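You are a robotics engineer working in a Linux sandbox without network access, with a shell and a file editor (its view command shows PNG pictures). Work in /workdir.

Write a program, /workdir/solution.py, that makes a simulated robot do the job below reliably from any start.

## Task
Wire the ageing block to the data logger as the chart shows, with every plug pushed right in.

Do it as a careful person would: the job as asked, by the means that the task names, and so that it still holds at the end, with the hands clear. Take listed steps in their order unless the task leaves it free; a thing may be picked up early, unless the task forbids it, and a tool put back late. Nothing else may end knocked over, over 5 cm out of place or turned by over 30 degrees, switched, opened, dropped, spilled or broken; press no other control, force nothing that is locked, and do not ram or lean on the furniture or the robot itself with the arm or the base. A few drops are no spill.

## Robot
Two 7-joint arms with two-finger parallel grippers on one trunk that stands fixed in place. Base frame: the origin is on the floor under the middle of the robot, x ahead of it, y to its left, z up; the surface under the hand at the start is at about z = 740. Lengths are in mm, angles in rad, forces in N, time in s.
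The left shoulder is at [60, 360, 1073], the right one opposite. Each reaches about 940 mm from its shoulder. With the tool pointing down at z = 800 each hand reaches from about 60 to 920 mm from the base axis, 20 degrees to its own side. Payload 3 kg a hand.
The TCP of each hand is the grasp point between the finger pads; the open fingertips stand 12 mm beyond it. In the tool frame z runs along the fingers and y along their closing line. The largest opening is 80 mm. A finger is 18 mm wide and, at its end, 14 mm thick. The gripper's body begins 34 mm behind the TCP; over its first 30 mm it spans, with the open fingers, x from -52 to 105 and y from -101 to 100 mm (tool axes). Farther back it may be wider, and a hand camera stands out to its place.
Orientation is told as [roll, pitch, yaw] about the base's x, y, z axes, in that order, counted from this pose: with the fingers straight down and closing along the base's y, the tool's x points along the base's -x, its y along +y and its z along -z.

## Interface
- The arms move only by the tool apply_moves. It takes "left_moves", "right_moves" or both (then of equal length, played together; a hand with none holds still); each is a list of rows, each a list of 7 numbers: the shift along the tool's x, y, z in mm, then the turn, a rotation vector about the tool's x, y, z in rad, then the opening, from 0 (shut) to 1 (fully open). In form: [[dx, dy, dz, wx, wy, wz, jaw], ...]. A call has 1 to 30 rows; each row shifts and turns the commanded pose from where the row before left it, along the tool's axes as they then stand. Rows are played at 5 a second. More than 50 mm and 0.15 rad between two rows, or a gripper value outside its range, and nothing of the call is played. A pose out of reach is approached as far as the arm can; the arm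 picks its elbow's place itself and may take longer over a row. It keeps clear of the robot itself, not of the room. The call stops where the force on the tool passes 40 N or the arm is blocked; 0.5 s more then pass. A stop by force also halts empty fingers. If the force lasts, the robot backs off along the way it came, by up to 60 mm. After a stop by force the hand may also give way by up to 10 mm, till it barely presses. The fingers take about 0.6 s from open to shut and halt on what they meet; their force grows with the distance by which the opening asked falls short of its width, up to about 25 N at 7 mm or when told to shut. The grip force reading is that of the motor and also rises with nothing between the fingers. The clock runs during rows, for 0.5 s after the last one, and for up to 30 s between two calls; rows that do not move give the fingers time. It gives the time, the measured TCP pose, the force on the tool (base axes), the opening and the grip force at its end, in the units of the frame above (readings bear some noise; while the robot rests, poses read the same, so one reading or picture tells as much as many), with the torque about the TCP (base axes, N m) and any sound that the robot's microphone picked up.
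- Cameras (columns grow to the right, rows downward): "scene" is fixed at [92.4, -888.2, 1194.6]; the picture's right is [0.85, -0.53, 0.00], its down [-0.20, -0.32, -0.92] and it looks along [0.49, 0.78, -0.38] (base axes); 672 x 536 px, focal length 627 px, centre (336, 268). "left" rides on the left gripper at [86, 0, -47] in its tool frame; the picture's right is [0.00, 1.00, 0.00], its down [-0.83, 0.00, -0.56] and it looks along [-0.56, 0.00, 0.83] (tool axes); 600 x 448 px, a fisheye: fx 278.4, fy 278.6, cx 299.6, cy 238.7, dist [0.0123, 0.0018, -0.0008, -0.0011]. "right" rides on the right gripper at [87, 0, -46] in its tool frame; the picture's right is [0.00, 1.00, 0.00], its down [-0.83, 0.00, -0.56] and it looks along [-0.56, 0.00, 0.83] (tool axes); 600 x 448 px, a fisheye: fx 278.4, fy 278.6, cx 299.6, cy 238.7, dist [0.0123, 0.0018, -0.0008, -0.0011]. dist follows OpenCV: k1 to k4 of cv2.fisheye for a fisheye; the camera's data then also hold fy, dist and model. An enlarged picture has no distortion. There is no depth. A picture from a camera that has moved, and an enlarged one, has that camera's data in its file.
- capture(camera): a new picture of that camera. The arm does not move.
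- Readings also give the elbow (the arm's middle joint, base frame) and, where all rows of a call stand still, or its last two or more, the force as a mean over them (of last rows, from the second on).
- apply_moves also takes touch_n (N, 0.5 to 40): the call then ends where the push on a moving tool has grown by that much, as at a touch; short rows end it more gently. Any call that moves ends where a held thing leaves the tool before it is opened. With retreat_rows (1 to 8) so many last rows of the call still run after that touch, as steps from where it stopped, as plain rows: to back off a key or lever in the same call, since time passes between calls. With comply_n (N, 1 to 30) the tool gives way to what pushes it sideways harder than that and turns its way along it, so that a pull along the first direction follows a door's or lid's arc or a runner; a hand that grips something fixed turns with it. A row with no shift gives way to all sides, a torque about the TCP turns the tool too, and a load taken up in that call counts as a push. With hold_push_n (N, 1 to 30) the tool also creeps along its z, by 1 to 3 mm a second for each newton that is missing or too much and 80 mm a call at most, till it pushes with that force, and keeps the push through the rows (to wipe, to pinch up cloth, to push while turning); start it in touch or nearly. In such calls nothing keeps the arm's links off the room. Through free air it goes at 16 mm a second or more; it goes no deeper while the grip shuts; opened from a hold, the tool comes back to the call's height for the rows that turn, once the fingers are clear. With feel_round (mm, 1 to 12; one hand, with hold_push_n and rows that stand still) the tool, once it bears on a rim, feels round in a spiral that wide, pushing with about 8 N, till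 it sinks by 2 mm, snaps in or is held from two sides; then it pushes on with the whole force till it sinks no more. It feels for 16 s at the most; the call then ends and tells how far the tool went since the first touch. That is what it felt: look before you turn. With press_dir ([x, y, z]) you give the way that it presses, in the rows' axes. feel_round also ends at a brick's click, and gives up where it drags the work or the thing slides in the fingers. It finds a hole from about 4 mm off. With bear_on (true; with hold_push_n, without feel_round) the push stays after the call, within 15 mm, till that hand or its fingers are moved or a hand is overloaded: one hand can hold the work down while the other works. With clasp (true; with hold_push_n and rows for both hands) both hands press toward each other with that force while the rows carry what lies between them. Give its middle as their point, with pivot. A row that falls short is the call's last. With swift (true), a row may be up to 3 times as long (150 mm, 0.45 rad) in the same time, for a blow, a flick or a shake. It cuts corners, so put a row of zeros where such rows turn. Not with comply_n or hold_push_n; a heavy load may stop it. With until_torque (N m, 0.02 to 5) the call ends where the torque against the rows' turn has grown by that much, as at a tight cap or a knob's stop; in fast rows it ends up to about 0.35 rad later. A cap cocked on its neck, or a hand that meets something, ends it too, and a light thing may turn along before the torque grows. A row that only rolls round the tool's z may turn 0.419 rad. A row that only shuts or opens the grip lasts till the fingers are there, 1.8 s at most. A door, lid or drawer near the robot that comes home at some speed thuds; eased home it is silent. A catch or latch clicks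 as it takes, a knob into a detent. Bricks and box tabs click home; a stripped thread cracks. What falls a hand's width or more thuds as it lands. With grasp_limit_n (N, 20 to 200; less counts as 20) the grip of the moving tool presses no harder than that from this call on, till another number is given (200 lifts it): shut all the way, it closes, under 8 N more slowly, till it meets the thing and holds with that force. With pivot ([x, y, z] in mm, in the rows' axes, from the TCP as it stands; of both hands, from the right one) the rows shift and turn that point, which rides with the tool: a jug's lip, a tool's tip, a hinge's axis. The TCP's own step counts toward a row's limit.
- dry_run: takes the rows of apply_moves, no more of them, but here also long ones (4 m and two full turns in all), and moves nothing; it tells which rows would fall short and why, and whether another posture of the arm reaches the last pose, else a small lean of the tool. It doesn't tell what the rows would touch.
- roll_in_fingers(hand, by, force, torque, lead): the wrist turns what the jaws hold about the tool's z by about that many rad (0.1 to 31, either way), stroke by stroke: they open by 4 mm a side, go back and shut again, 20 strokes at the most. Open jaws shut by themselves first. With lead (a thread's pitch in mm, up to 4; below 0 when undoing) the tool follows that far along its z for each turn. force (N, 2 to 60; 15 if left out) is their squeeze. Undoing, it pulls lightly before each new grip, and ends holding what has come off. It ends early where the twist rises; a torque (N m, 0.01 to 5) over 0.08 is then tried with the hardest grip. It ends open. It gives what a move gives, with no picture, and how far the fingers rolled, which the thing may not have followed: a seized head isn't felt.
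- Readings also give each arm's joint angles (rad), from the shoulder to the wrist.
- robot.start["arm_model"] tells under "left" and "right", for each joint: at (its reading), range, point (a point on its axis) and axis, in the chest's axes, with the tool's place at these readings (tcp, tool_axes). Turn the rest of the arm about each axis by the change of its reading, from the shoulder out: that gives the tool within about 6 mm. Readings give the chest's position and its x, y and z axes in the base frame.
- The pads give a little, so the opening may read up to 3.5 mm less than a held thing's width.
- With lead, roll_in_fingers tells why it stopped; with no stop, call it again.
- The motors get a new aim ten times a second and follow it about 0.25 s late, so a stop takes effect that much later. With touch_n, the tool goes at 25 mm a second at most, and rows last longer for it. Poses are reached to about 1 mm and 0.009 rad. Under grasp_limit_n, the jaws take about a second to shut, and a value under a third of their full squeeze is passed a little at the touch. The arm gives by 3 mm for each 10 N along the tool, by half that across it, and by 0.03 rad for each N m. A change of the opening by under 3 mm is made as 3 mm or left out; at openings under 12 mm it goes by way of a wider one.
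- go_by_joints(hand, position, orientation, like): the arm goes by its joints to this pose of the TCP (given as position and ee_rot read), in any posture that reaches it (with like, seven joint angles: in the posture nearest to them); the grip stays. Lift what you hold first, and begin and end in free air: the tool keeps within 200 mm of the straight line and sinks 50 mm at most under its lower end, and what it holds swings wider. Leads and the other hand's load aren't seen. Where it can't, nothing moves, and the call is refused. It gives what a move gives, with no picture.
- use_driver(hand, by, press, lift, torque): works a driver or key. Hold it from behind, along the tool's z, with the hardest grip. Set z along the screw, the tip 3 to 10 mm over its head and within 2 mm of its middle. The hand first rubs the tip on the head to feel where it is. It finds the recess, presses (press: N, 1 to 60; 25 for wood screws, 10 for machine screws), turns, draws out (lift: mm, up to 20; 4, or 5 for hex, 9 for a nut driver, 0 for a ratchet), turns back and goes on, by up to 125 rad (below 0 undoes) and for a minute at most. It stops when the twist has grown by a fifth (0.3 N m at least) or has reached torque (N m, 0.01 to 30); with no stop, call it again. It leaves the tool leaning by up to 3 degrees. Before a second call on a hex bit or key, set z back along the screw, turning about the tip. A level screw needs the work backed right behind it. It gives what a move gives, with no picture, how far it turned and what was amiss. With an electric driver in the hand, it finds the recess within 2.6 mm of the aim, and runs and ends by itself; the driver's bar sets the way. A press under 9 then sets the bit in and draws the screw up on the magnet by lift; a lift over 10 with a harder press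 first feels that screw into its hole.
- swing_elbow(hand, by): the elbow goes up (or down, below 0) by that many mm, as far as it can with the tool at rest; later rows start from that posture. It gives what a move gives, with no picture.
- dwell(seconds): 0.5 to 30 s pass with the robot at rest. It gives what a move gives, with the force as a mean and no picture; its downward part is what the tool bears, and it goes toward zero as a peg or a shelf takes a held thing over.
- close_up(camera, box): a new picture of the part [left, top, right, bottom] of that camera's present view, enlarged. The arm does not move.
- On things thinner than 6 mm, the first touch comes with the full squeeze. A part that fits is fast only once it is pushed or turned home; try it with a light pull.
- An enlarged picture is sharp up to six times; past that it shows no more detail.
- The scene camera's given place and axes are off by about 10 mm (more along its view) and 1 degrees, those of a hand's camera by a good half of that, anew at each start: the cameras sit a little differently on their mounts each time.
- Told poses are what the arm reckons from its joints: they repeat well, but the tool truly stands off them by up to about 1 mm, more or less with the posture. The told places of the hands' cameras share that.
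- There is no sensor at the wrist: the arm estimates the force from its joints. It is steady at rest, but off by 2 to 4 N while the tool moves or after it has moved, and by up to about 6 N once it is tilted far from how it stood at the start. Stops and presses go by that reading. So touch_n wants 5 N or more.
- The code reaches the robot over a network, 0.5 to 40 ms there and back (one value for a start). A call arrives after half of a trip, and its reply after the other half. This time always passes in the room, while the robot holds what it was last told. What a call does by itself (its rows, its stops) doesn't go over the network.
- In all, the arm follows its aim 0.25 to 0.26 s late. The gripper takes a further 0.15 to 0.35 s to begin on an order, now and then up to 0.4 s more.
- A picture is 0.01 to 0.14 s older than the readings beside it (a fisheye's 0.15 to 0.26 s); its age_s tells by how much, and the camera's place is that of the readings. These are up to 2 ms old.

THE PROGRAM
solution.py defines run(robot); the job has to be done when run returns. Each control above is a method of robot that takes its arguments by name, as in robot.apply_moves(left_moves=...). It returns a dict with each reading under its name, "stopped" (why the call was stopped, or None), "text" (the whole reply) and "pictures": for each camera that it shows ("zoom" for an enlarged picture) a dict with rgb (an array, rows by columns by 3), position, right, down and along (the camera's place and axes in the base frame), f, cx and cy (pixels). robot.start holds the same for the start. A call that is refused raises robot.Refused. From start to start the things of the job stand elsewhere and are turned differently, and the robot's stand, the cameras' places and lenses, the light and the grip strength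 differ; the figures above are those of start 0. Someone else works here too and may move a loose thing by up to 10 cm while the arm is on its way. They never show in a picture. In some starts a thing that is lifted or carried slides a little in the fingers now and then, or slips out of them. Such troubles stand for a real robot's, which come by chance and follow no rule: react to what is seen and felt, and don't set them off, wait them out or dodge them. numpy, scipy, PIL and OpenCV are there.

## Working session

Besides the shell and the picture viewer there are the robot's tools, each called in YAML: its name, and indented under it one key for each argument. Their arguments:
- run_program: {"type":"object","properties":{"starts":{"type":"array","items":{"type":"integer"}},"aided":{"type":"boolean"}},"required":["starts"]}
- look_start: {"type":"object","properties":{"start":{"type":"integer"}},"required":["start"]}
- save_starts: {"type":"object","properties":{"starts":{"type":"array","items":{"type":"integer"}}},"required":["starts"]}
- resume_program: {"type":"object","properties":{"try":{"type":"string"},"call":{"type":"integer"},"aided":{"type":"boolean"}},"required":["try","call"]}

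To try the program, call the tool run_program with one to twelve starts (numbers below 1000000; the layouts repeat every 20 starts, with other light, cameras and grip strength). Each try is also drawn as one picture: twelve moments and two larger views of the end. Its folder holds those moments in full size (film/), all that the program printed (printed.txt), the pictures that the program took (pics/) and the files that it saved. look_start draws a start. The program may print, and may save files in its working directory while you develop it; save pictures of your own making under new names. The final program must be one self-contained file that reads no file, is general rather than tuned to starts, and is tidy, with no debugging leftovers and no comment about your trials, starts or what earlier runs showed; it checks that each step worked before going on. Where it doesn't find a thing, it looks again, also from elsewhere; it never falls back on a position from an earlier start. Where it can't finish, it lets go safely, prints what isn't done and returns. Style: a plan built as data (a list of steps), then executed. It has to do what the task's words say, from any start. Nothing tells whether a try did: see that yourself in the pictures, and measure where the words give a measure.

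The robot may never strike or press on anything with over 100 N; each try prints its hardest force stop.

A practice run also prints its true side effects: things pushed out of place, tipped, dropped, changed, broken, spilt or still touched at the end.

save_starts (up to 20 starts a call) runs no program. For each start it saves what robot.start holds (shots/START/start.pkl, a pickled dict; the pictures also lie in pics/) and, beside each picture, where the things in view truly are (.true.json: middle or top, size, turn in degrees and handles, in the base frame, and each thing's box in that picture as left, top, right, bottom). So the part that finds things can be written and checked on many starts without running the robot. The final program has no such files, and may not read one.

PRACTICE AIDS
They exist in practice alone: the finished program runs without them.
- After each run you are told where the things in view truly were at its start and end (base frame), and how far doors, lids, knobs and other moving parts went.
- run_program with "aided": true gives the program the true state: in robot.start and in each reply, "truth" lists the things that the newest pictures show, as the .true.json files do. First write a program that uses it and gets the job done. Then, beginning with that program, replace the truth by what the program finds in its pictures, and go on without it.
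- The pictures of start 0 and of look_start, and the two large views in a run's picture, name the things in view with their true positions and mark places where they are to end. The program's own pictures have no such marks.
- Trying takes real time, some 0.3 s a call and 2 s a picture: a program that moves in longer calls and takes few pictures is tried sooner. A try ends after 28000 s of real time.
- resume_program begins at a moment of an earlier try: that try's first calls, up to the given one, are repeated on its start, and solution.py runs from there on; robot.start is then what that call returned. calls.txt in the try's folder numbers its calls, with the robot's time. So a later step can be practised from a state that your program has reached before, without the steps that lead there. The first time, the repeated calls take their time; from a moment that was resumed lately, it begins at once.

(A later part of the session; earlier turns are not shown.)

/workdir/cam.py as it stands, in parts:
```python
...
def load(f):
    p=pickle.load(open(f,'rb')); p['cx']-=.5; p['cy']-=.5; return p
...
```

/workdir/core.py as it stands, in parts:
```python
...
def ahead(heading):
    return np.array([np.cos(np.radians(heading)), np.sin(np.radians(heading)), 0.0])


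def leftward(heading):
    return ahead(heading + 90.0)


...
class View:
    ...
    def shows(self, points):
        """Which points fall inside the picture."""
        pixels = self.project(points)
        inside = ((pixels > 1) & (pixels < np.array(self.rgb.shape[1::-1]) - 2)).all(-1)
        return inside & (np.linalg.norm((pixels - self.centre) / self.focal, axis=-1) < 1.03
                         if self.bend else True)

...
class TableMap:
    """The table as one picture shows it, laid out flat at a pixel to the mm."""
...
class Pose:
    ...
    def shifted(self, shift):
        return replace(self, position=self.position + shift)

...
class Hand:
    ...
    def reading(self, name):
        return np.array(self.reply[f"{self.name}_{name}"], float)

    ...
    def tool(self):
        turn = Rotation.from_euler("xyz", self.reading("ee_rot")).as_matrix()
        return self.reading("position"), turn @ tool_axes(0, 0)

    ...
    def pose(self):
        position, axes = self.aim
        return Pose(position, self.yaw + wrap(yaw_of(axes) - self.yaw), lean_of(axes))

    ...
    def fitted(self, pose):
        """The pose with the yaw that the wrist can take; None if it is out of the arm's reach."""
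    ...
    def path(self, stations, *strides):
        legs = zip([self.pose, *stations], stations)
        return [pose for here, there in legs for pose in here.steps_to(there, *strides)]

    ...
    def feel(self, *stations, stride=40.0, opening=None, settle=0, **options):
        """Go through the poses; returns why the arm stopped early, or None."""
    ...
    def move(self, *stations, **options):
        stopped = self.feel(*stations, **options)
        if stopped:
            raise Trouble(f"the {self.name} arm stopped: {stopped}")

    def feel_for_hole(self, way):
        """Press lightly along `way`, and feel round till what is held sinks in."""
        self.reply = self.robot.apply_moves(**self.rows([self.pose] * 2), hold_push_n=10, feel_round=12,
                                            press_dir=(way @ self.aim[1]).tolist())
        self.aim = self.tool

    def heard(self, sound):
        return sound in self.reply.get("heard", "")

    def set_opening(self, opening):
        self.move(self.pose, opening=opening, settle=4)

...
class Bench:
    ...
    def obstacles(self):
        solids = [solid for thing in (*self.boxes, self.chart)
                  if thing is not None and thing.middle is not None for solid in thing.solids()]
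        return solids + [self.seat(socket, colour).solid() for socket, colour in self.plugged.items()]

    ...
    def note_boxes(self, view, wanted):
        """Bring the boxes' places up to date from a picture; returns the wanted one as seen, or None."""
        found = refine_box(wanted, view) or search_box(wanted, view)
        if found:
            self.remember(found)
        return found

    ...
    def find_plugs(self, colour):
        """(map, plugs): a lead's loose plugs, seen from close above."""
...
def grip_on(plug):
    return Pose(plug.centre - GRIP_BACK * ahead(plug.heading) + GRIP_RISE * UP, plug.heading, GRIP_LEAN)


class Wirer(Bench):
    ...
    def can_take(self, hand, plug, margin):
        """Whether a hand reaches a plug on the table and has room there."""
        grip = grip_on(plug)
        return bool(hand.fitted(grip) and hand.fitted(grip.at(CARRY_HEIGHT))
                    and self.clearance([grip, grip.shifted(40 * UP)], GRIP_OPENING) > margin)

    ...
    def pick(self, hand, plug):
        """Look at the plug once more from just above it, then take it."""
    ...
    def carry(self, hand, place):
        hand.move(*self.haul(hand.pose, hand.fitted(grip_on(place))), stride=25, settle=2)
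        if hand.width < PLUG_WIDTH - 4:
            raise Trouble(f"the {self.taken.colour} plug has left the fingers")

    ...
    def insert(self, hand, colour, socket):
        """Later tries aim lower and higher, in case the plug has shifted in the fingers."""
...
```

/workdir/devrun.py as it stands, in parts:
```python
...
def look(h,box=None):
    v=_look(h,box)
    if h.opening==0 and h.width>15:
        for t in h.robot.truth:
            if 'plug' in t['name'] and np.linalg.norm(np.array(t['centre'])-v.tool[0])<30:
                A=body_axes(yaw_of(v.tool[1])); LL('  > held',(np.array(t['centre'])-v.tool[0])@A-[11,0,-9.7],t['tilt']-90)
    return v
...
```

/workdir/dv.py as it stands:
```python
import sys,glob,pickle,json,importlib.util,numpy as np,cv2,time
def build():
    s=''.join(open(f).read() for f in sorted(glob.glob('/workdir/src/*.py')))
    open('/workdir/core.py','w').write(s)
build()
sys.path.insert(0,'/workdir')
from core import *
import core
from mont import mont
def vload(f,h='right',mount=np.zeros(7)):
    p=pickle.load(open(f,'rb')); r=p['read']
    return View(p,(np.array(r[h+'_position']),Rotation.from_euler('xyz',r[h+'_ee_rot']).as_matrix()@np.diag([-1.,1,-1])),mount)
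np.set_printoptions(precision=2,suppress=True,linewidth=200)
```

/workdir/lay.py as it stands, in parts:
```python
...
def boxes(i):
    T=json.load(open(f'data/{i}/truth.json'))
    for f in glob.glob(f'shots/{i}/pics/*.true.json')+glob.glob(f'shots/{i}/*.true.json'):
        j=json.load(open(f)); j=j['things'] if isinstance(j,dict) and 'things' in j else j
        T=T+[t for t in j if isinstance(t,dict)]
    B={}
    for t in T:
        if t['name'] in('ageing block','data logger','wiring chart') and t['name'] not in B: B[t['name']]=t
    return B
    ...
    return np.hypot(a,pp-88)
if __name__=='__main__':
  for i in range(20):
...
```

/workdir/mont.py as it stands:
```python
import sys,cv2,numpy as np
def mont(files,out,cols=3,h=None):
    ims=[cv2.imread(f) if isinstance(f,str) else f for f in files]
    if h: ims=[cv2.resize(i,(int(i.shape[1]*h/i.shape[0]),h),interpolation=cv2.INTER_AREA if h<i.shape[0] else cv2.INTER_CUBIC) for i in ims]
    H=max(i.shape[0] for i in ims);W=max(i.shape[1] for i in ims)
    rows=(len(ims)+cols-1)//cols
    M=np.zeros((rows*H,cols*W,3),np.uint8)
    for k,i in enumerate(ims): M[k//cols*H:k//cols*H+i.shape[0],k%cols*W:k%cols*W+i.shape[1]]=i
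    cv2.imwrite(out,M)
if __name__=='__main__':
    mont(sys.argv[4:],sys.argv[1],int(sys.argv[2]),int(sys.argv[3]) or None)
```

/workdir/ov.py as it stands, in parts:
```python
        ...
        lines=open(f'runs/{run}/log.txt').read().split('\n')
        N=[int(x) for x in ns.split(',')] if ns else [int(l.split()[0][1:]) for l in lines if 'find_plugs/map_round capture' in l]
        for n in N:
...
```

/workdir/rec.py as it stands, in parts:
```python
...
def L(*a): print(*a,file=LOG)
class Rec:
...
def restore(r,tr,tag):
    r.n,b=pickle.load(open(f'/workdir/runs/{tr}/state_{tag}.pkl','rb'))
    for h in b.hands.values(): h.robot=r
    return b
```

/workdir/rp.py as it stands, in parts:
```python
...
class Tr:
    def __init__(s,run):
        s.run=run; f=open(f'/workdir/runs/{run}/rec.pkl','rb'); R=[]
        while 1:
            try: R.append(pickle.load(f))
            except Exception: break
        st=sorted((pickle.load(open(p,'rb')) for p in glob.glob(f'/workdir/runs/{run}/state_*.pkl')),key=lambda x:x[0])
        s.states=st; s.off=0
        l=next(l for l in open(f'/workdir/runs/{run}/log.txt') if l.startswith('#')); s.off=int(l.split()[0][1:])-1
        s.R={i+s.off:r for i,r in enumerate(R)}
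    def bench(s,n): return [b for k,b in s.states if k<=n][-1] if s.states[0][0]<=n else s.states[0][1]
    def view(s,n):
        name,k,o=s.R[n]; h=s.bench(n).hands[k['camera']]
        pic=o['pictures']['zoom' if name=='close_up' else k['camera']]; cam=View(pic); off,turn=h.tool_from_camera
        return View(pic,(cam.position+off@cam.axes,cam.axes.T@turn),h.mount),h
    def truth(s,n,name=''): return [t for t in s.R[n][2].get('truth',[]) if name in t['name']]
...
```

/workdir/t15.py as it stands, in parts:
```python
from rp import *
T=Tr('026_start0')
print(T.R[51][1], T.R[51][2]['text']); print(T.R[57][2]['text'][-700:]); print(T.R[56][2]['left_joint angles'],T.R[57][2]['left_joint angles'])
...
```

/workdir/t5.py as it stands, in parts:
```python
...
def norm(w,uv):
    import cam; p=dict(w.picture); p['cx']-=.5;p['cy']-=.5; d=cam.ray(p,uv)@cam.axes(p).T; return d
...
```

```bash
cd /workdir; cat > lays.py <<'E'
from dv import *
from lay import boxes
COL=dict(red=(40,40,220),yellow=(0,200,230),green=(40,150,40),blue=(220,110,30),black=(20,20,20))
def things(i):
    T=json.load(open(f'data/{i}/truth.json'))
    for f in glob.glob(f'shots/{i}/pics/*.true.json')+glob.glob(f'shots/{i}/*.true.json'):
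        j=json.load(open(f)); j=j['things'] if isinstance(j,dict) and 'things' in j else j
        T=T+[t for t in j if isinstance(t,dict)]
    out=[]
    for t in T:
        if not any(o['name']==t['name'] and np.linalg.norm(np.array(o['centre'])-t['centre'])<10 for o in out): out.append(t)
    return out
def schem(i,S=.33):
    im=np.full((int(750*S),int(1400*S),3),225,np.uint8)
    px=lambda p:(int((700-p[1])*S*16),int((950-p[0])*S*16))
    for t in things(i):
        n=t['name']
        if 'lead' in n:
            c=t['corners']; cv2.polylines(im,[np.int32([px(p) for p in c])],True,COL[n.split()[0]],1,cv2.LINE_AA,4)
        elif 'size' in t:
            h=t['yaw']+90; c=np.array(t['centre'])
            if 'plug' in n:
                P=[c+a*ahead(h)+b*leftward(h) for a,b in((-21,-11),(13,-11),(28,0),(13,11),(-21,11))]
                cv2.fillPoly(im,[np.int32([px(p) for p in P])],COL[n.split()[0]],cv2.LINE_AA,4)
            elif n in('ageing block','data logger'):
                P=[c+a*ahead(h)+b*leftward(h) for a,b in((-60,-105),(60,-105),(60,105),(-60,105))]
                cv2.fillPoly(im,[np.int32([px(p) for p in P])],(150,150,150) if 'block' in n else (130,90,70),cv2.LINE_AA,4)
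            elif 'chart' in n:
                P=[c+a*ahead(h)+b*leftward(h) for a,b in((-88,-125),(74,-125),(74,125),(-88,125))]
                cv2.polylines(im,[np.int32([px(p) for p in P])],True,(100,100,100),1,cv2.LINE_AA,4)
    cv2.line(im,px((400,700)),px((400,-700)),(200,200,200),1,8,4); cv2.line(im,px((200,0)),px((950,0)),(200,200,200),1,8,4)
    cv2.putText(im,str(i),(3,16),0,.6,(0,0,0),2); cv2.rectangle(im,(0,0),im.shape[1::-1],(0,0,0),1)
    return im
if __name__=='__main__': mont([schem(i) for i in range(20)],'v/m.png',4)
E
python lays.py
```

```text
(no output)
```

View /workdir/v/m.png

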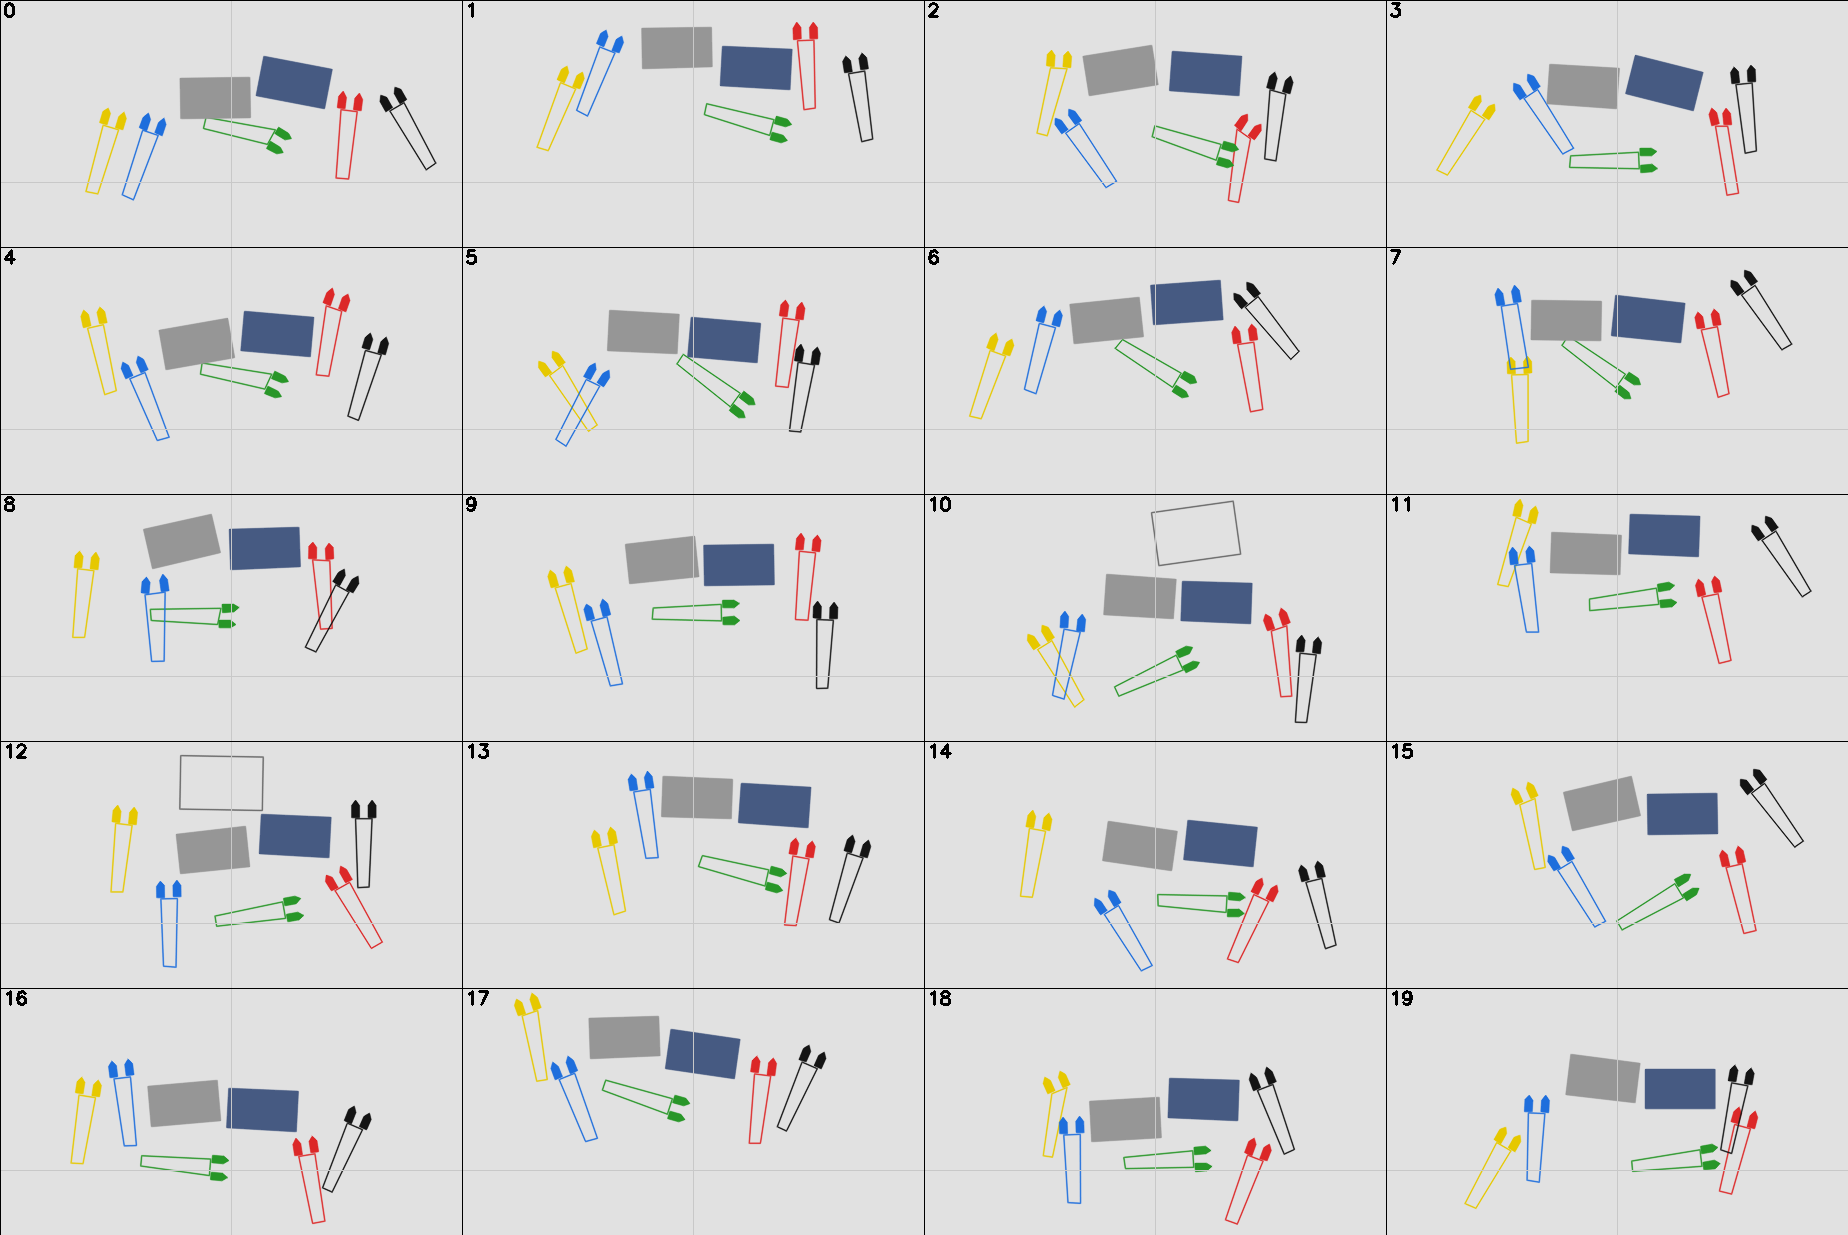

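```bash
cd /workdir; cat > prof.py <<'E'
from rp import *
import collections
T=Tr(sys.argv[1]); lines={int(l.split()[0][1:]):l for l in open(f'runs/{sys.argv[1]}/log.txt') if l.startswith('#')}
t=0; D=collections.Counter(); C=collections.Counter()
for n,(name,k,o) in T.R.items():
    if n in lines: w=lines[n].split()[1]; C[w]+=1
    if 'time_s' in o:
        if n in lines: D[w]+=o['time_s']-t
        t=o['time_s']
for w,d in D.most_common(): print(w,round(d),C[w])
print(t,len(T.R))
E
python prof.py 026_start10; grep -n "push_home\|feel_for_hole\|held" runs/026_start10/log.txt | sed 's/stopped in row [0-9]* ([a-z]* hand): //; s/, /,/g; s/insert\///' | cut -c1-135 | head -90
```

```text
fetch/pick 91 46
find_plugs/map_round 78 58
manages/park 76 22
insert/feel_for_hole 71 12
draw_out/pull 69 27
insert/carry 52 12
connect/insert 47 27
insert/push_home 38 35
pull/lay_down 25 21
recover/relocate 22 8
let_go/set_opening 21 9
attempt/calibrate 21 12
insert/let_go 20 18
pick/set_opening 16 10
lay_down/set_opening 13 8
attempt/recover 12 9
pull/set_opening 11 7
calibrate/find_pads 8 8
calibrate/find_boxes 6 4
find_pads/park 6 2
survey_leads/map_round 5 4
put_down/lay_down 4 3
attempt/study_chart 4 2
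put_down/carry 4 1
718.4 417
54:  > held [ 0.1 -0.   0.3] 0
56:#50 feel_for_hole l 2 [533.3,-221.7,794.4] [0,-19,-2] F [-2.5,0.2,0.7] w 21.2 it sank and bears again,or is held from two sides; the
57:#51 push_home l 3 [533.3,-221.9,794.5] [0,-19,-2] F [-11.6,5.4,1.9] w 21.2  
58:#52 push_home l 3 [534.3,-222.5,794.6] [0,-19,-2] F [-17.4,6.0,1.1] w 21.2  
59:#53 push_home l 3 [539.1,-222.7,794.2] [0,-19,-2] F [-18.0,3.7,1.7] w 21.2  ['heard: snap']
109:  > held [0.4 0.3 0.3] 0
111:#99 feel_for_hole l 2 [550.4,52.4,794.8] [0,-19,-4] F [-5.7,0.5,-0.7] w 21.2 it sank and bears again,or is held from two sides; the
112:#100 push_home l 3 [550.4,52.3,794.9] [0,-19,-4] F [-16.3,4.3,1.3] w 21.2  
113:#101 push_home l 3 [555.2,52.0,794.8] [0,-19,-4] F [-11.9,2.8,1.9] w 21.2  ['heard: snap']
132:  > held [ 0.3 -0.6 -0.1] 0
134:#118 feel_for_hole r 2 [537.5,-142.4,795.2] [0,-19,-2] F [-3.1,-0.7,-2.2] w 20.8 it sank and bears again,or is held from two sides;
135:#119 push_home r 3 [537.8,-142.5,795.4] [0,-19,-1] F [-14.1,-0.4,0.0] w 20.8  
136:#120 push_home r 3 [542.5,-142.4,795.2] [0,-19,-2] F [-12.0,-0.3,-1.7] w 20.8  ['heard: snap']
171:  > held [-1.  -0.1 -1. ] 0
173:#152 feel_for_hole l 2 [557.9,132.3,795.7] [0,-20,-4] F [-3.2,0.1,0.6] w 20.8 it sank and bears again,or is held from two sides; th
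174:#153 push_home l 3 [558.1,132.3,795.8] [0,-19,-4] F [-14.4,2.5,2.5] w 20.8  
175:#154 push_home l 3 [562.8,132.0,795.7] [0,-19,-4] F [-11.9,2.1,-0.1] w 20.8  ['heard: snap']
193:  > held [-0.6  0.3  0. ] 2
195:#170 feel_for_hole l 2 [548.1,12.6,794.3] [0,-20,-4] F [-3.3,0.0,-1.1] w 20.8 it sank and bears again,or is held from two sides; th
196:#171 push_home l 3 [548.2,12.5,794.4] [0,-19,-4] F [-13.1,3.6,1.6] w 20.8  
197:#172 push_home l 3 [553.0,12.3,794.2] [0,-20,-4] F [-10.9,2.5,1.7] w 20.8  ['heard: snap']
216:  > held [-0.7 -0.   1.2] 0
218:#189 feel_for_hole r 2 [534.7,-262.7,793.9] [0,-19,-2] F [-1.2,1.2,0.1] w 21.2 it sank and bears again,or is held from two sides; t
219:#190 push_home r 3 [535.2,-262.8,794.0] [0,-19,-1] F [-13.3,1.9,1.7] w 21.2  
220:#191 push_home r 3 [539.8,-262.9,794.0] [0,-19,-2] F [-11.0,0.7,-1.9] w 21.2  ['heard: snap']
238:  > held [ 0.  -0.5 -0.5] 4
240:#207 feel_for_hole r 2 [534.4,-182.9,793.9] [1,-19,-1] F [1.3,1.4,0.4] w 20.8 it sank and bears again,or is held from two sides; th
241:#208 push_home r 3 [534.5,-182.9,794.1] [0,-18,-1] F [-12.7,0.9,3.2] w 20.8  
242:#209 push_home r 3 [534.7,-182.9,794.2] [0,-18,-1] F [-24.7,-0.7,5.3] w 20.8  
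243:#210 push_home r 3 [540.0,-182.4,793.6] [0,-18,-1] F [-26.0,0.4,5.0] w 20.8  
244:#211 push_home r 3 [544.5,-182.8,793.5] [0,-19,-1] F [-20.6,0.4,4.7] w 20.8  
245:#212 push_home r 2 [547.0,-183.2,793.5] [0,-19,-1] F [-17.3,1.2,1.9] w 20.8  
246:#213 push_home r 2 [549.1,-183.4,793.5] [0,-19,-1] F [-16.4,1.6,1.7] w 20.8  
247:#214 push_home r 2 [550.7,-183.3,793.6] [0,-19,-1] F [-17.5,1.4,1.0] w 20.8  
251:  > held [-0.6 -0.1  0.2] 4
253:#219 feel_for_hole r 2 [540.7,-180.3,809.7] [-4,-20,0] F [-9.2,2.3,-5.0] w 20.8  
257:  > held [-0.5 -0.2 -0.4] 4
259:#224 feel_for_hole r 2 [545.4,-183.0,791.7] [0,-21,-1] F [-2.0,2.9,1.1] w 20.8 it sank and bears again,or is held from two sides; t
260:#225 push_home r 3 [545.4,-183.0,791.9] [0,-21,-1] F [-13.5,3.4,2.3] w 20.8  
261:#226 push_home r 3 [548.5,-183.0,792.4] [0,-21,-1] F [-18.9,1.6,4.3] w 20.8  
262:#227 push_home r 3 [551.6,-183.0,792.1] [0,-21,-1] F [-19.1,1.7,4.3] w 20.8  
263:#228 push_home r 3 [553.8,-182.9,791.6] [0,-21,-1] F [-18.0,2.6,4.0] w 20.8  
264:#229 push_home r 3 [556.5,-183.2,791.6] [0,-21,-1] F [-18.6,3.3,4.0] w 20.8  
265:#230 push_home r 2 [558.9,-183.3,791.8] [0,-21,-1] F [-17.1,1.7,2.3] w 20.8  
266:#231 push_home r 2 [561.9,-183.3,791.7] [0,-21,-1] F [-18.3,1.1,4.9] w 20.8  
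292:  > held [ 0.3 -0.2 -0.8] 1
294:#255 feel_for_hole r 2 [545.1,-183.7,795.1] [0,-19,-2] F [-0.5,-1.1,-0.1] w 20.8 it sank and bears again,or is held from two sides;
295:#256 push_home r 3 [545.5,-183.7,795.3] [0,-19,-2] F [-11.9,-0.8,2.4] w 20.8  
296:#257 push_home r 3 [550.4,-183.7,795.4] [0,-19,-1] F [-7.9,-1.0,1.0] w 20.8  ['heard: snap']
314:  > held [ 1.4 -0.4  0.3] 4
316:#273 feel_for_hole r 2 [542.6,-26.5,793.3] [0,-19,-4] F [-0.8,0.3,0.1] w 20.8 it sank and bears again,or is held from two sides; th
317:#274 push_home r 3 [542.6,-26.5,793.3] [0,-19,-4] F [-12.1,-0.2,2.6] w 20.8  
318:#275 push_home r 3 [542.6,-26.4,793.4] [0,-18,-4] F [-23.7,-3.3,5.4] w 20.8  
319:#276 push_home r 4 [543.9,-26.2,793.5] [0,-18,-4] F [-34.7,-4.0,8.0] w 20.8  
320:#277 push_home r 4 [550.5,-27.1,793.9] [0,-19,-3] F [-31.7,-4.7,7.8] w 21.2  ['heard: snap']
340:  > held [-0.   0.   0.2] 2
342:#295 feel_for_hole r 2 [554.8,92.8,794.5] [0,-19,-4] F [-1.6,2.9,0.0] w 20.8 it sank and bears again,or is held from two sides; the
343:#296 push_home r 3 [555.2,93.0,794.7] [0,-19,-4] F [-11.9,0.7,1.9] w 20.8  
344:#297 push_home r 3 [559.6,92.7,794.7] [0,-19,-4] F [-8.9,0.7,1.8] w 20.8  ['heard: snap']
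```

```bash
cd /workdir; cat solution.py; grep -n "checkpoint\|^== " runs/022_start10/log.txt | head
```

```text
import sys; sys.path.insert(0,'/workdir')
from devrun import *
def tp(r,h):
    P=[t for t in r.truth if 'plug' in t['name'] and np.linalg.norm(np.array(t['centre'])-h.tool[0])<30]
    lg=[t for t in r.truth if t['name']=='data logger']
    g=[float(round((np.array(lg[0]['centre'])-p['centre'])@ahead(lg[0]['yaw']+90)-73,1)) for p in P if lg]
    return [(t['centre'],t['yaw'],t['tilt']) for t in P+lg],'TRUEGAP',g
def run(robot):
    r=Rec(robot); b=restore(r,'022_start10',0); b.snags=[]
    h=b.hands['left']; b.park(h)
    o=r.go_by_joints(hand='left',position=h.reading('position').tolist(),orientation=h.reading('ee_rot').tolist(),like=[-2.0,1.3,2.0,2.5,-1.0,1.6,0.5])
    L(o['text'][:600]); h.reply=o; h.aim=h.tool
    table,plugs=b.find_plugs('red'); h=b.hands['right']
    b.pick(h,plugs[0])
    b.carry(h,b.seat('3',gap=60)); b.note_boxes(h.look(),b.logger)
    for dl in (5,-5,9,-9,13):
        h.move(grip_on(b.seat('3',gap=60)).at(110),stride=20,settle=2); b.note_boxes(h.look(),b.logger)
        seat=b.seat('3'); way=ahead(seat.heading); tips=seat.point(32)
        def at(g,d):
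            p=grip_on(seat); R=body_axes(seat.heading,d)@body_axes(seat.heading).T
            return Pose(tips-g*way+R@(p.position-tips),p.yaw,p.lean+d)
        h.move(at(35,dl),stride=15); h.move(at(20,dl),stride=5,settle=1)
        h.feel_for_hole(way); L('DL',dl,(tips-h.tool[0])@way-39)
        p0=h.pose
        for k in (4,6,8,10):
            h.feel(p0.shifted(k*way),stride=4,settle=1); L('    T',h.reading('ft_torque'))
            if h.heard('snap'): break
        v=h.look(); L(tp(r,h))
        h.feel(h.pose.shifted(-40*way),stride=6)
37:== checkpoint 0 call 34
38:== ('connect', 'green', '4')
222:== checkpoint 1 call 160
223:== ('connect', 'green', 'C')
272:== checkpoint 2 call 199
273:== ('connect', 'red', '2')
537:== checkpoint 3 call 401
538:== ('connect', 'red', 'A')
648:== checkpoint 4 call 481
649:== ('connect', 'blue', 'D')
```

```bash
cd /workdir; cat > solution.py <<'E'
import sys; sys.path.insert(0,'/workdir')
from devrun import *
def tp(r,h):
    h.look()
    P=[t for t in r.truth if 'plug' in t['name'] and np.linalg.norm(np.array(t['centre'])-h.tool[0])<30]
    lg=[t for t in r.truth if t['name']=='ageing block']
    g=[float(round((np.array(lg[0]['centre'])-p['centre'])@ahead(lg[0]['yaw']+90)-73,1)) for p in P if lg]
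    L('     TRUE',[(t['centre'],t['yaw'],t['tilt']) for t in P],'GAP',g)
def run(robot):
    r=Rec(robot); b=restore(r,'022_start10',0); b.snags=[]
    table,plugs=b.find_plugs('green'); h=b.hands['right']
    plugs=[p for p in plugs if b.can_take(h,p,4)]
    b.pick(h,plugs[0])
    b.carry(h,b.seat('D',gap=60)); b.note_boxes(h.look(),b.block)
    for lean,dy in ((25,0),(20,0),(29,0),(20,0),(20,3),(33,0),(20,0)):
        seat=b.seat('D'); way=ahead(seat.heading)
        home=replace(h.fitted(grip_on(seat)),lean=lean); home.yaw+=dy
        h.move(home.shifted(-38*way),stride=15); h.move(home.shifted(-22*way),stride=10,settle=1)
        L('LEAN',lean,dy); tp(r,h)
        h.feel_for_hole(way); L('   gap',(home.position-h.tool[0])@way, h.reply['stopped']); tp(r,h)
        if h.reply['stopped']:
            h.set_opening(h.width-1); L('    grip',h.reading('grip_force')); tp(r,h); h.set_opening(0)
            p0=h.pose
            for k in (4,6,8,10):
                h.feel(p0.shifted(k*way),stride=4,settle=1); L('    T',h.reading('ft_torque'))
                if h.heard('snap'): break
            tp(r,h)
        h.feel(h.pose.shifted(-30*way),stride=6)
E
python -c "import dv"
```

```text
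(no output)
```

resume_program:
  try: "022_start10"
  call: 34
  aided: true

```text
start 10: the program crashed; ended at 61 s after 3 calls; force stops 0; side effects: none; picture: runs/029_start10/film.png
truly, at the start (base frame, mm): red lead middle [432.0, -389.0, 742.0]; red plug middle [560.0, -343.0, 746.0], turned -71.0 degrees; red plug middle [577.0, -390.0, 746.0], turned -71.0 degrees; yellow lead middle [397.0, 279.0, 743.0]; yellow plug middle [503.0, 371.0, 746.0], turned -58.0 degrees; yellow plug middle [529.0, 328.0, 747.0], turned -58.0 degrees; green lead middle [393.0, 29.0, 742.0]; green plug middle [474.0, -86.0, 746.0], turned -155.0 degrees; green plug middle [429.0, -107.0, 746.0], turned -155.0 degrees; blue lead middle [426.0, 273.0, 745.0]; blue plug middle [568.0, 276.0, 746.0], turned -93.0 degrees; blue plug middle [558.0, 225.0, 746.0], turned -96.0 degrees; black lead middle [354.0, -451.0, 740.0]; black plug middle [495.0, -440.0, 746.0], turned -96.0 degrees; black plug middle [490.0, -490.0, 746.0], turned -96.0 degrees; ageing block middle [640.0, 47.0, 800.0], turned -94.0 degrees
truly, at the end (base frame, mm): red lead middle [432.0, -389.0, 742.0]; red plug middle [560.0, -343.0, 746.0], turned -71.0 degrees; red plug middle [577.0, -390.0, 746.0], turned -71.0 degrees; yellow lead middle [397.0, 279.0, 743.0]; yellow plug middle [503.0, 371.0, 746.0], turned -58.0 degrees; yellow plug middle [529.0, 328.0, 747.0], turned -58.0 degrees; green lead middle [393.0, 29.0, 742.0]; green plug middle [474.0, -86.0, 746.0], turned -155.0 degrees; green plug middle [429.0, -107.0, 746.0], turned -155.0 degrees; blue lead middle [426.0, 273.0, 745.0]; blue plug middle [568.0, 276.0, 746.0], turned -93.0 degrees; blue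 plug middle [558.0, 225.0, 746.0], turned -96.0 degrees; black lead middle [354.0, -451.0, 740.0]; black plug middle [495.0, -440.0, 746.0], turned -96.0 degrees; black plug middle [490.0, -490.0, 746.0], turned -96.0 degrees; data logger middle [624.0, -185.0, 790.0], turned -92.0 degrees
Traceback (most recent call last):
  File "solution.py", line 13, in run
    b.pick(h,plugs[0])
             ~~~~~^^^
IndexError: list index out of range
```

```bash
cd /workdir; sed -i "s/h=b.hands\['right'\]/h=b.hands['left']/" solution.py
```

```text
(no output)
```

resume_program:
  try: "022_start10"
  call: 34
  aided: true

```text
start 10: the program ran to its end; ended at 203 s after 96 calls; force stops 1, the hardest at 40 N; side effects: tc green a is still touched; picture: runs/030_start10/film.png
truly, at the start (base frame, mm): red lead middle [432.0, -389.0, 742.0]; red plug middle [560.0, -343.0, 746.0], turned -71.0 degrees; red plug middle [577.0, -390.0, 746.0], turned -71.0 degrees; yellow lead middle [397.0, 279.0, 743.0]; yellow plug middle [503.0, 371.0, 746.0], turned -58.0 degrees; yellow plug middle [529.0, 328.0, 747.0], turned -58.0 degrees; green lead middle [393.0, 29.0, 742.0]; green plug middle [474.0, -86.0, 746.0], turned -155.0 degrees; green plug middle [429.0, -107.0, 746.0], turned -155.0 degrees; blue lead middle [426.0, 273.0, 745.0]; blue plug middle [568.0, 276.0, 746.0], turned -93.0 degrees; blue plug middle [558.0, 225.0, 746.0], turned -96.0 degrees; black lead middle [354.0, -451.0, 740.0]; black plug middle [495.0, -440.0, 746.0], turned -96.0 degrees; black plug middle [490.0, -490.0, 746.0], turned -96.0 degrees; ageing block middle [640.0, 47.0, 800.0], turned -94.0 degrees
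truly, at the end (base frame, mm): red lead middle [432.0, -389.0, 742.0]; red plug middle [560.0, -343.0, 746.0], turned -71.0 degrees; red plug middle [577.0, -390.0, 746.0], turned -71.0 degrees; yellow lead middle [397.0, 279.0, 743.0]; yellow plug middle [503.0, 371.0, 746.0], turned -58.0 degrees; yellow plug middle [529.0, 328.0, 747.0], turned -58.0 degrees; green lead middle [392.0, 39.0, 750.0]; green plug middle [541.0, 12.0, 783.0], turned -94.0 degrees; green plug middle [429.0, -108.0, 746.0], turned -154.0 degrees; blue lead middle [426.0, 273.0, 745.0]; blue plug middle [568.0, 276.0, 746.0], turned -93.0 degrees; blue plug middle [558.0, 225.0, 746.0], turned -96.0 degrees; black lead middle [354.0, -451.0, 740.0]; black plug middle [495.0, -440.0, 746.0], turned -96.0 degrees; black plug middle [490.0, -490.0, 746.0], turned -96.0 degrees; ageing block middle [641.0, 45.0, 800.0], turned -94.0 degrees
```

```bash
cd /workdir; ./lg 030_start10 14 200 130 | grep -v "capture" | sed 's/insert\///'
```

```text
#46  l 5 [515.7,14.7,794.9] [0,-25,-4] F [-1.1,0.1,0.7] w 20.8  
#47  l 3 [531.1,14.2,794.8] [0,-25,-4] F [-1.1,-0.2,-0.2] w 20.8  
LEAN 25 0
  > held [0.5 0.6 0.4] 5
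     TRUE [([543.0,14.0,786.0],-94.0,95)] GAP [21.5]
#49 feel_for_hole l 2 [543.2,13.1,792.5] [0,-24,-4] F [-2.8,0.8,-0.4] w 20.8 it sank and bears again,or is held from two sides 
   gap 10.172101539105268 it sank and bears again,or is held from two sides
  > held [-0.8  0.2 -0.1] 4
     TRUE [([554.0,13.0,783.0],-94.0,94)] GAP [10.4]
#51 set_opening l 5 [543.2,13.1,792.5] [0,-24,-4] F [-2.2,0.7,-0.4] w 21.6  
    grip 10.9
     TRUE [([554.0,13.0,783.0],-94.0,94)] GAP [10.4]
#53 set_opening l 5 [543.2,13.1,792.5] [0,-24,-4] F [-2.2,0.5,-0.5] w 21.2  
#54  l 2 [543.5,13.0,792.7] [0,-23,-4] F [-11.8,5.2,0.7] w 21.2  
    T [ 0.1 -0.3  0.2]
#55  l 2 [546.4,12.8,792.5] [0,-23,-4] F [-14.5,7.1,1.7] w 21.2  
    T [-0.1 -0.2  0.1]
#56  l 2 [546.4,12.8,792.3] [0,-24,-4] F [-20.5,6.4,3.3] w 21.2  
    T [0.3 0.  0.3]
#57  l 3 [546.5,12.7,792.5] [0,-23,-4] F [-31.3,11.5,5.0] w 21.2  
    T [0.2 0.  0.3]
  > held [ 0.3 -0.1 -0.2] 4
     TRUE [([558.0,12.0,783.0],-93.0,94)] GAP [6.4]
#59  l 6 [528.4,13.8,792.2] [0,-25,-4] F [0.3,-1.4,-2.3] w 20.8  
#60  l 1 [520.3,14.4,794.2] [0,-20,-4] F [-0.2,0.3,-0.4] w 20.8  
#61  l 3 [533.4,13.9,794.5] [0,-20,-4] F [-0.7,0.0,-0.9] w 20.8  
LEAN 20 0
  > held [ 0.  -0.3 -0.2] 1
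     TRUE [([545.0,13.0,785.0],-94.0,91)] GAP [14.9]
#63 feel_for_hole l 2 [544.5,14.1,795.0] [0,-19,-3] F [-2.1,0.5,-0.3] w 20.8 it sank and bears again,or is held from two sides 
   gap 8.943996513332799 it sank and bears again,or is held from two sides
  > held [-0.8  0.1 -0.4] 0
     TRUE [([555.0,14.0,785.0],-94.0,90)] GAP [5.1]
#65 set_opening l 5 [544.5,14.1,795.0] [0,-19,-3] F [-1.7,0.2,0.1] w 21.6  
    grip 7.2
     TRUE [([555.0,14.0,785.0],-94.0,90)] GAP [5.1]
#67 set_opening l 5 [544.5,14.2,795.0] [0,-19,-3] F [-0.8,-1.2,-0.8] w 20.8  
#68  l 2 [544.6,14.1,795.1] [0,-19,-3] F [-10.4,4.5,0.4] w 20.8  
    T [ 0.2 -0.   0. ]
#69  l 2 [549.0,13.6,794.8] [0,-19,-3] F [-9.1,2.3,-0.5] w 20.8  ['heard: snap']
    T [ 0.2 -0.   0.3]
  > held [-0.5  0.5 -0.6] 0
     TRUE [([560.0,14.0,785.0],-93.0,90)] GAP [0.1]
#71  l 6 [523.0,16.2,794.3] [0,-19,-3] F [1.5,-0.2,-0.1] w 20.8  ['heard: pop']
#72  l 2 [516.5,15.2,794.7] [0,-29,-4] F [0.7,0.4,0.0] w 20.8  
#73  l 3 [532.2,13.7,794.6] [0,-29,-4] F [-2.5,-0.7,0.4] w 20.8  
LEAN 29 0
  > held [1.3 0.2 1.6] 10
     TRUE [([545.0,13.0,787.0],-94.0,100)] GAP [14.9]
#75 feel_for_hole l 2 [537.4,16.2,788.9] [-1,-28,-5] F [-2.3,-2.5,-0.6] w 20.8 it sank and bears again,or is held from two sides 
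   gap 16.17167442861137 it sank and bears again,or is held from two sides
  > held [ 0.3 -0.4  1.7] 9
     TRUE [([549.0,15.0,781.0],-95.0,99)] GAP [11.2]
#77 set_opening l 5 [537.2,16.0,789.0] [0,-28,-5] F [-1.6,-2.9,-1.9] w 21.6  
    grip 7.1
     TRUE [([549.0,15.0,781.0],-95.0,99)] GAP [11.2]
#79 set_opening l 5 [537.2,16.0,789.0] [0,-28,-5] F [-1.0,-2.1,-1.5] w 20.8  
#80  l 2 [537.3,16.0,789.1] [0,-28,-5] F [-10.4,0.1,-0.8] w 20.8  
    T [ 0.3 -0.2  0.3]
#81  l 2 [537.9,15.7,789.2] [0,-28,-5] F [-19.8,4.7,-0.1] w 20.8  
    T [ 0.1 -0.2  0.3]
#82  l 3 [538.6,15.9,789.4] [0,-27,-5] F [-27.3,7.7,0.0] w 20.8  
    T [ 0.2 -0.2  0.3]
#83  l 3 [541.8,14.1,788.8] [0,-28,-5] F [-31.1,8.2,1.2] w 21.2  
    T [ 0.  -0.   0.2]
  > held [-0.1 -0.2  1.3] 10
     TRUE [([553.0,13.0,781.0],-95.0,100)] GAP [9.8]
#85  l 6 [525.1,18.0,788.2] [0,-28,-5] F [-0.5,-0.7,0.3] w 20.8  
#86  l 2 [520.9,15.0,794.2] [0,-20,-4] F [-0.4,-0.5,-0.3] w 20.8  
#87  l 3 [533.9,13.7,794.2] [0,-20,-4] F [-2.1,1.7,0.6] w 20.8  
LEAN 20 0
  > held [-1.3 -0.4  0.2] 2
     TRUE [([544.0,13.0,785.0],-94.0,92)] GAP [18.8]
#89 feel_for_hole l 2 [547.3,12.4,794.5] [0,-19,-3] F [-0.9,0.6,-2.9] w 21.2 it sank and bears again,or is held from two sides 
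   gap 6.0336510152643115 it sank and bears again,or is held from two sides
  > held [-0.9 -0.1  0.1] 1
     TRUE [([558.0,12.0,785.0],-93.0,91)] GAP [4.7]
#91 set_opening l 5 [547.2,12.4,794.5] [0,-19,-3] F [-0.3,-0.1,-2.0] w 21.6  
    grip 7.1
     TRUE [([558.0,12.0,785.0],-93.0,90)] GAP [4.7]
#93 set_opening l 5 [547.2,12.4,794.5] [0,-19,-3] F [-0.3,-0.2,-1.8] w 21.2  
#94  l 2 [547.3,12.3,794.6] [0,-19,-3] F [-12.1,4.8,0.3] w 21.2  
    T [-0.  -0.2  0.2]
#95  l 2 [552.1,11.9,794.9] [0,-19,-3] F [-12.0,6.8,1.7] w 21.2  ['heard: snap']
    T [-0.1 -0.1  0.1]
  > held [-1.4  0.3 -0.4] 0
     TRUE [([562.0,12.0,785.0],-93.0,90)] GAP [0.7]
#97  l 6 [526.0,13.9,794.1] [0,-19,-3] F [0.2,0.6,-1.3] w 21.2  ['heard: pop']
#98  l 1 [516.4,14.9,794.3] [0,-20,-1] F [1.6,-2.0,-1.1] w 21.2  
#99  l 3 [531.6,13.0,794.4] [0,-20,-1] F [-0.8,0.1,-1.2] w 21.2  
LEAN 20 3
  > held [-1.2 -0.1  0.1] 2
     TRUE [([542.0,13.0,785.0],-91.0,92)] GAP [20.8]
#101 feel_for_hole l 2 [546.6,11.1,794.4] [0,-19,-1] F [-1.4,-0.3,-1.7] w 21.2 it sank and bears again,or is held from two sides 
   gap 6.6425342949834825 it sank and bears again,or is held from two sides
  > held [-0.7 -0.4 -0. ] 1
     TRUE [([557.0,11.0,785.0],-91.0,91)] GAP [5.6]
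#103 set_opening l 5 [546.6,11.2,794.4] [0,-19,-1] F [-1.4,0.1,-0.8] w 21.6  
    grip 6.7
     TRUE [([557.0,11.0,785.0],-91.0,91)] GAP [5.6]
#105 set_opening l 5 [546.6,11.2,794.4] [0,-19,0] F [-1.3,0.1,-1.2] w 21.2  
#106  l 2 [546.6,11.1,794.6] [0,-19,0] F [-12.5,5.1,0.5] w 21.2  
    T [ 0.2 -0.1  0.1]
#107  l 2 [546.7,11.1,794.7] [0,-19,-1] F [-23.3,10.5,1.9] w 21.2  
    T [ 0.1 -0.   0.2]
#108  l 3 [547.9,10.5,794.4] [0,-18,-1] F [-32.7,12.6,3.8] w 21.2  
    T [0.2 0.  0.2]
#109  l 3 [552.0,9.1,794.1] [0,-18,-1] F [-0.8,0.7,0.6] w 21.2 FORCE40
    T [0.  0.  0.2]
  > held [-2.1 -0.1  0.4] 1
     TRUE [([561.0,9.0,785.0],-91.0,91)] GAP [4.3]
#111  l 6 [523.2,11.0,793.7] [0,-18,-1] F [0.7,-0.9,0.3] w 21.2  
#112  l 3 [515.4,14.1,794.3] [0,-33,-4] F [-0.3,-1.7,-0.3] w 21.2  
#113  l 3 [532.1,14.2,794.4] [0,-33,-3] F [-2.1,0.5,0.5] w 21.2  
LEAN 33 0
  > held [-0.7 -0.2  3. ] 16
     TRUE [([543.0,13.0,788.0],-94.0,106)] GAP [22.5]
#115 feel_for_hole l 2 [540.4,12.0,800.1] [0,-33,-4] F [-9.2,4.3,-0.5] w 21.2  
   gap 12.889769549965694 None
  > held [ 0.  -0.5  2.1] 16
     TRUE [([552.0,11.0,793.0],-94.0,106)] GAP [13.4]
#117  l 5 [513.8,14.4,800.1] [0,-33,-4] F [0.9,-0.3,-0.3] w 21.2  
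#118  l 2 [517.2,14.0,795.3] [0,-20,-4] F [-0.8,0.5,-1.0] w 21.2  
#119  l 3 [531.8,14.0,795.2] [0,-20,-4] F [-1.6,-1.2,-2.1] w 21.2  
LEAN 20 0
  > held [-2.1  0.7  0.2] 3
     TRUE [([541.0,14.0,786.0],-94.0,93)] GAP [24.6]
#121 feel_for_hole l 2 [550.3,11.0,793.4] [0,-18,-4] F [-3.0,-0.9,-0.4] w 21.2 it sank and bears again,or is held from two sides 
   gap 2.9444236238268067 it sank and bears again,or is held from two sides
  > held [-2.6  0.4 -0.3] 2
     TRUE [([559.0,11.0,784.0],-94.0,92)] GAP [6.4]
#123 set_opening l 5 [550.3,11.0,793.5] [0,-18,-4] F [-2.4,-0.8,-0.3] w 21.6  
    grip 6.9
     TRUE [([559.0,11.0,784.0],-94.0,92)] GAP [6.4]
#125 set_opening l 5 [550.3,11.0,793.5] [0,-18,-4] F [-2.4,-1.0,-0.4] w 21.2  
#126  l 2 [550.7,10.8,793.6] [0,-18,-4] F [-11.2,3.1,2.0] w 21.2  
    T [ 0.3 -0.2  0.2]
#127  l 2 [551.8,10.9,793.6] [0,-18,-4] F [-16.5,6.5,1.1] w 21.2  
    T [ 0.1 -0.2  0.1]
#128  l 3 [556.4,10.2,793.5] [0,-18,-4] F [-17.4,7.3,3.2] w 21.2  ['heard: snap']
    T [-0.1  0.1  0.2]
  > held [-2.6  0.2 -0.4] 2
     TRUE [([565.0,10.0,784.0],-94.0,92)] GAP [0.4]
#130  l 6 [531.8,12.3,792.4] [0,-19,-4] F [1.3,-0.3,-3.5] w 21.2  ['heard: pop']
```

```bash
cd /workdir
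cat > t17.py <<'E'
from rp import *
ims=[]
for run in('026_start0','026_start10'):
    T=Tr(run); lines=open(f'runs/{run}/log.txt').read().split('\n')
    N=[int(l.split()[0][1:]) for l in lines if 'map_round capture' in l]; print(run,N)
    for n in N[:4] if run.endswith('t10') else N[:8]:
        v,h=T.view(n); b=T.bench(n); m=TableMap(v,h.shade,b.obstacles(),380)
        im=np.uint8(np.clip(m.flat*140*v.shows(m.points)[...,None],0,255))[...,::-1].copy()
        c,_=cv2.findContours(np.uint8(m.top),cv2.RETR_LIST,cv2.CHAIN_APPROX_SIMPLE); cv2.drawContours(im,c,-1,(0,255,0),2)
        im=np.ascontiguousarray(im.transpose(1,0,2)[::-1,::-1][80:620])
        cv2.putText(im,f'{n} cam {v.position[0]:.0f},{v.position[1]:.0f} minx {m.points[m.top][:,0].min():.0f}',(5,25),0,.9,(0,0,255),2); ims.append(im)
mont(ims,'v/m.png',4,300)
E
python t17.py
```

```text
026_start0 [30, 34, 37, 49, 71, 86, 93]
026_start10 [32, 36, 39, 60, 73, 88, 108, 126, 141, 160, 178, 197, 245, 263, 284, 304, 316, 329, 344, 357, 360, 364, 367, 378, 381, 385, 388, 399, 402, 406, 409]
```

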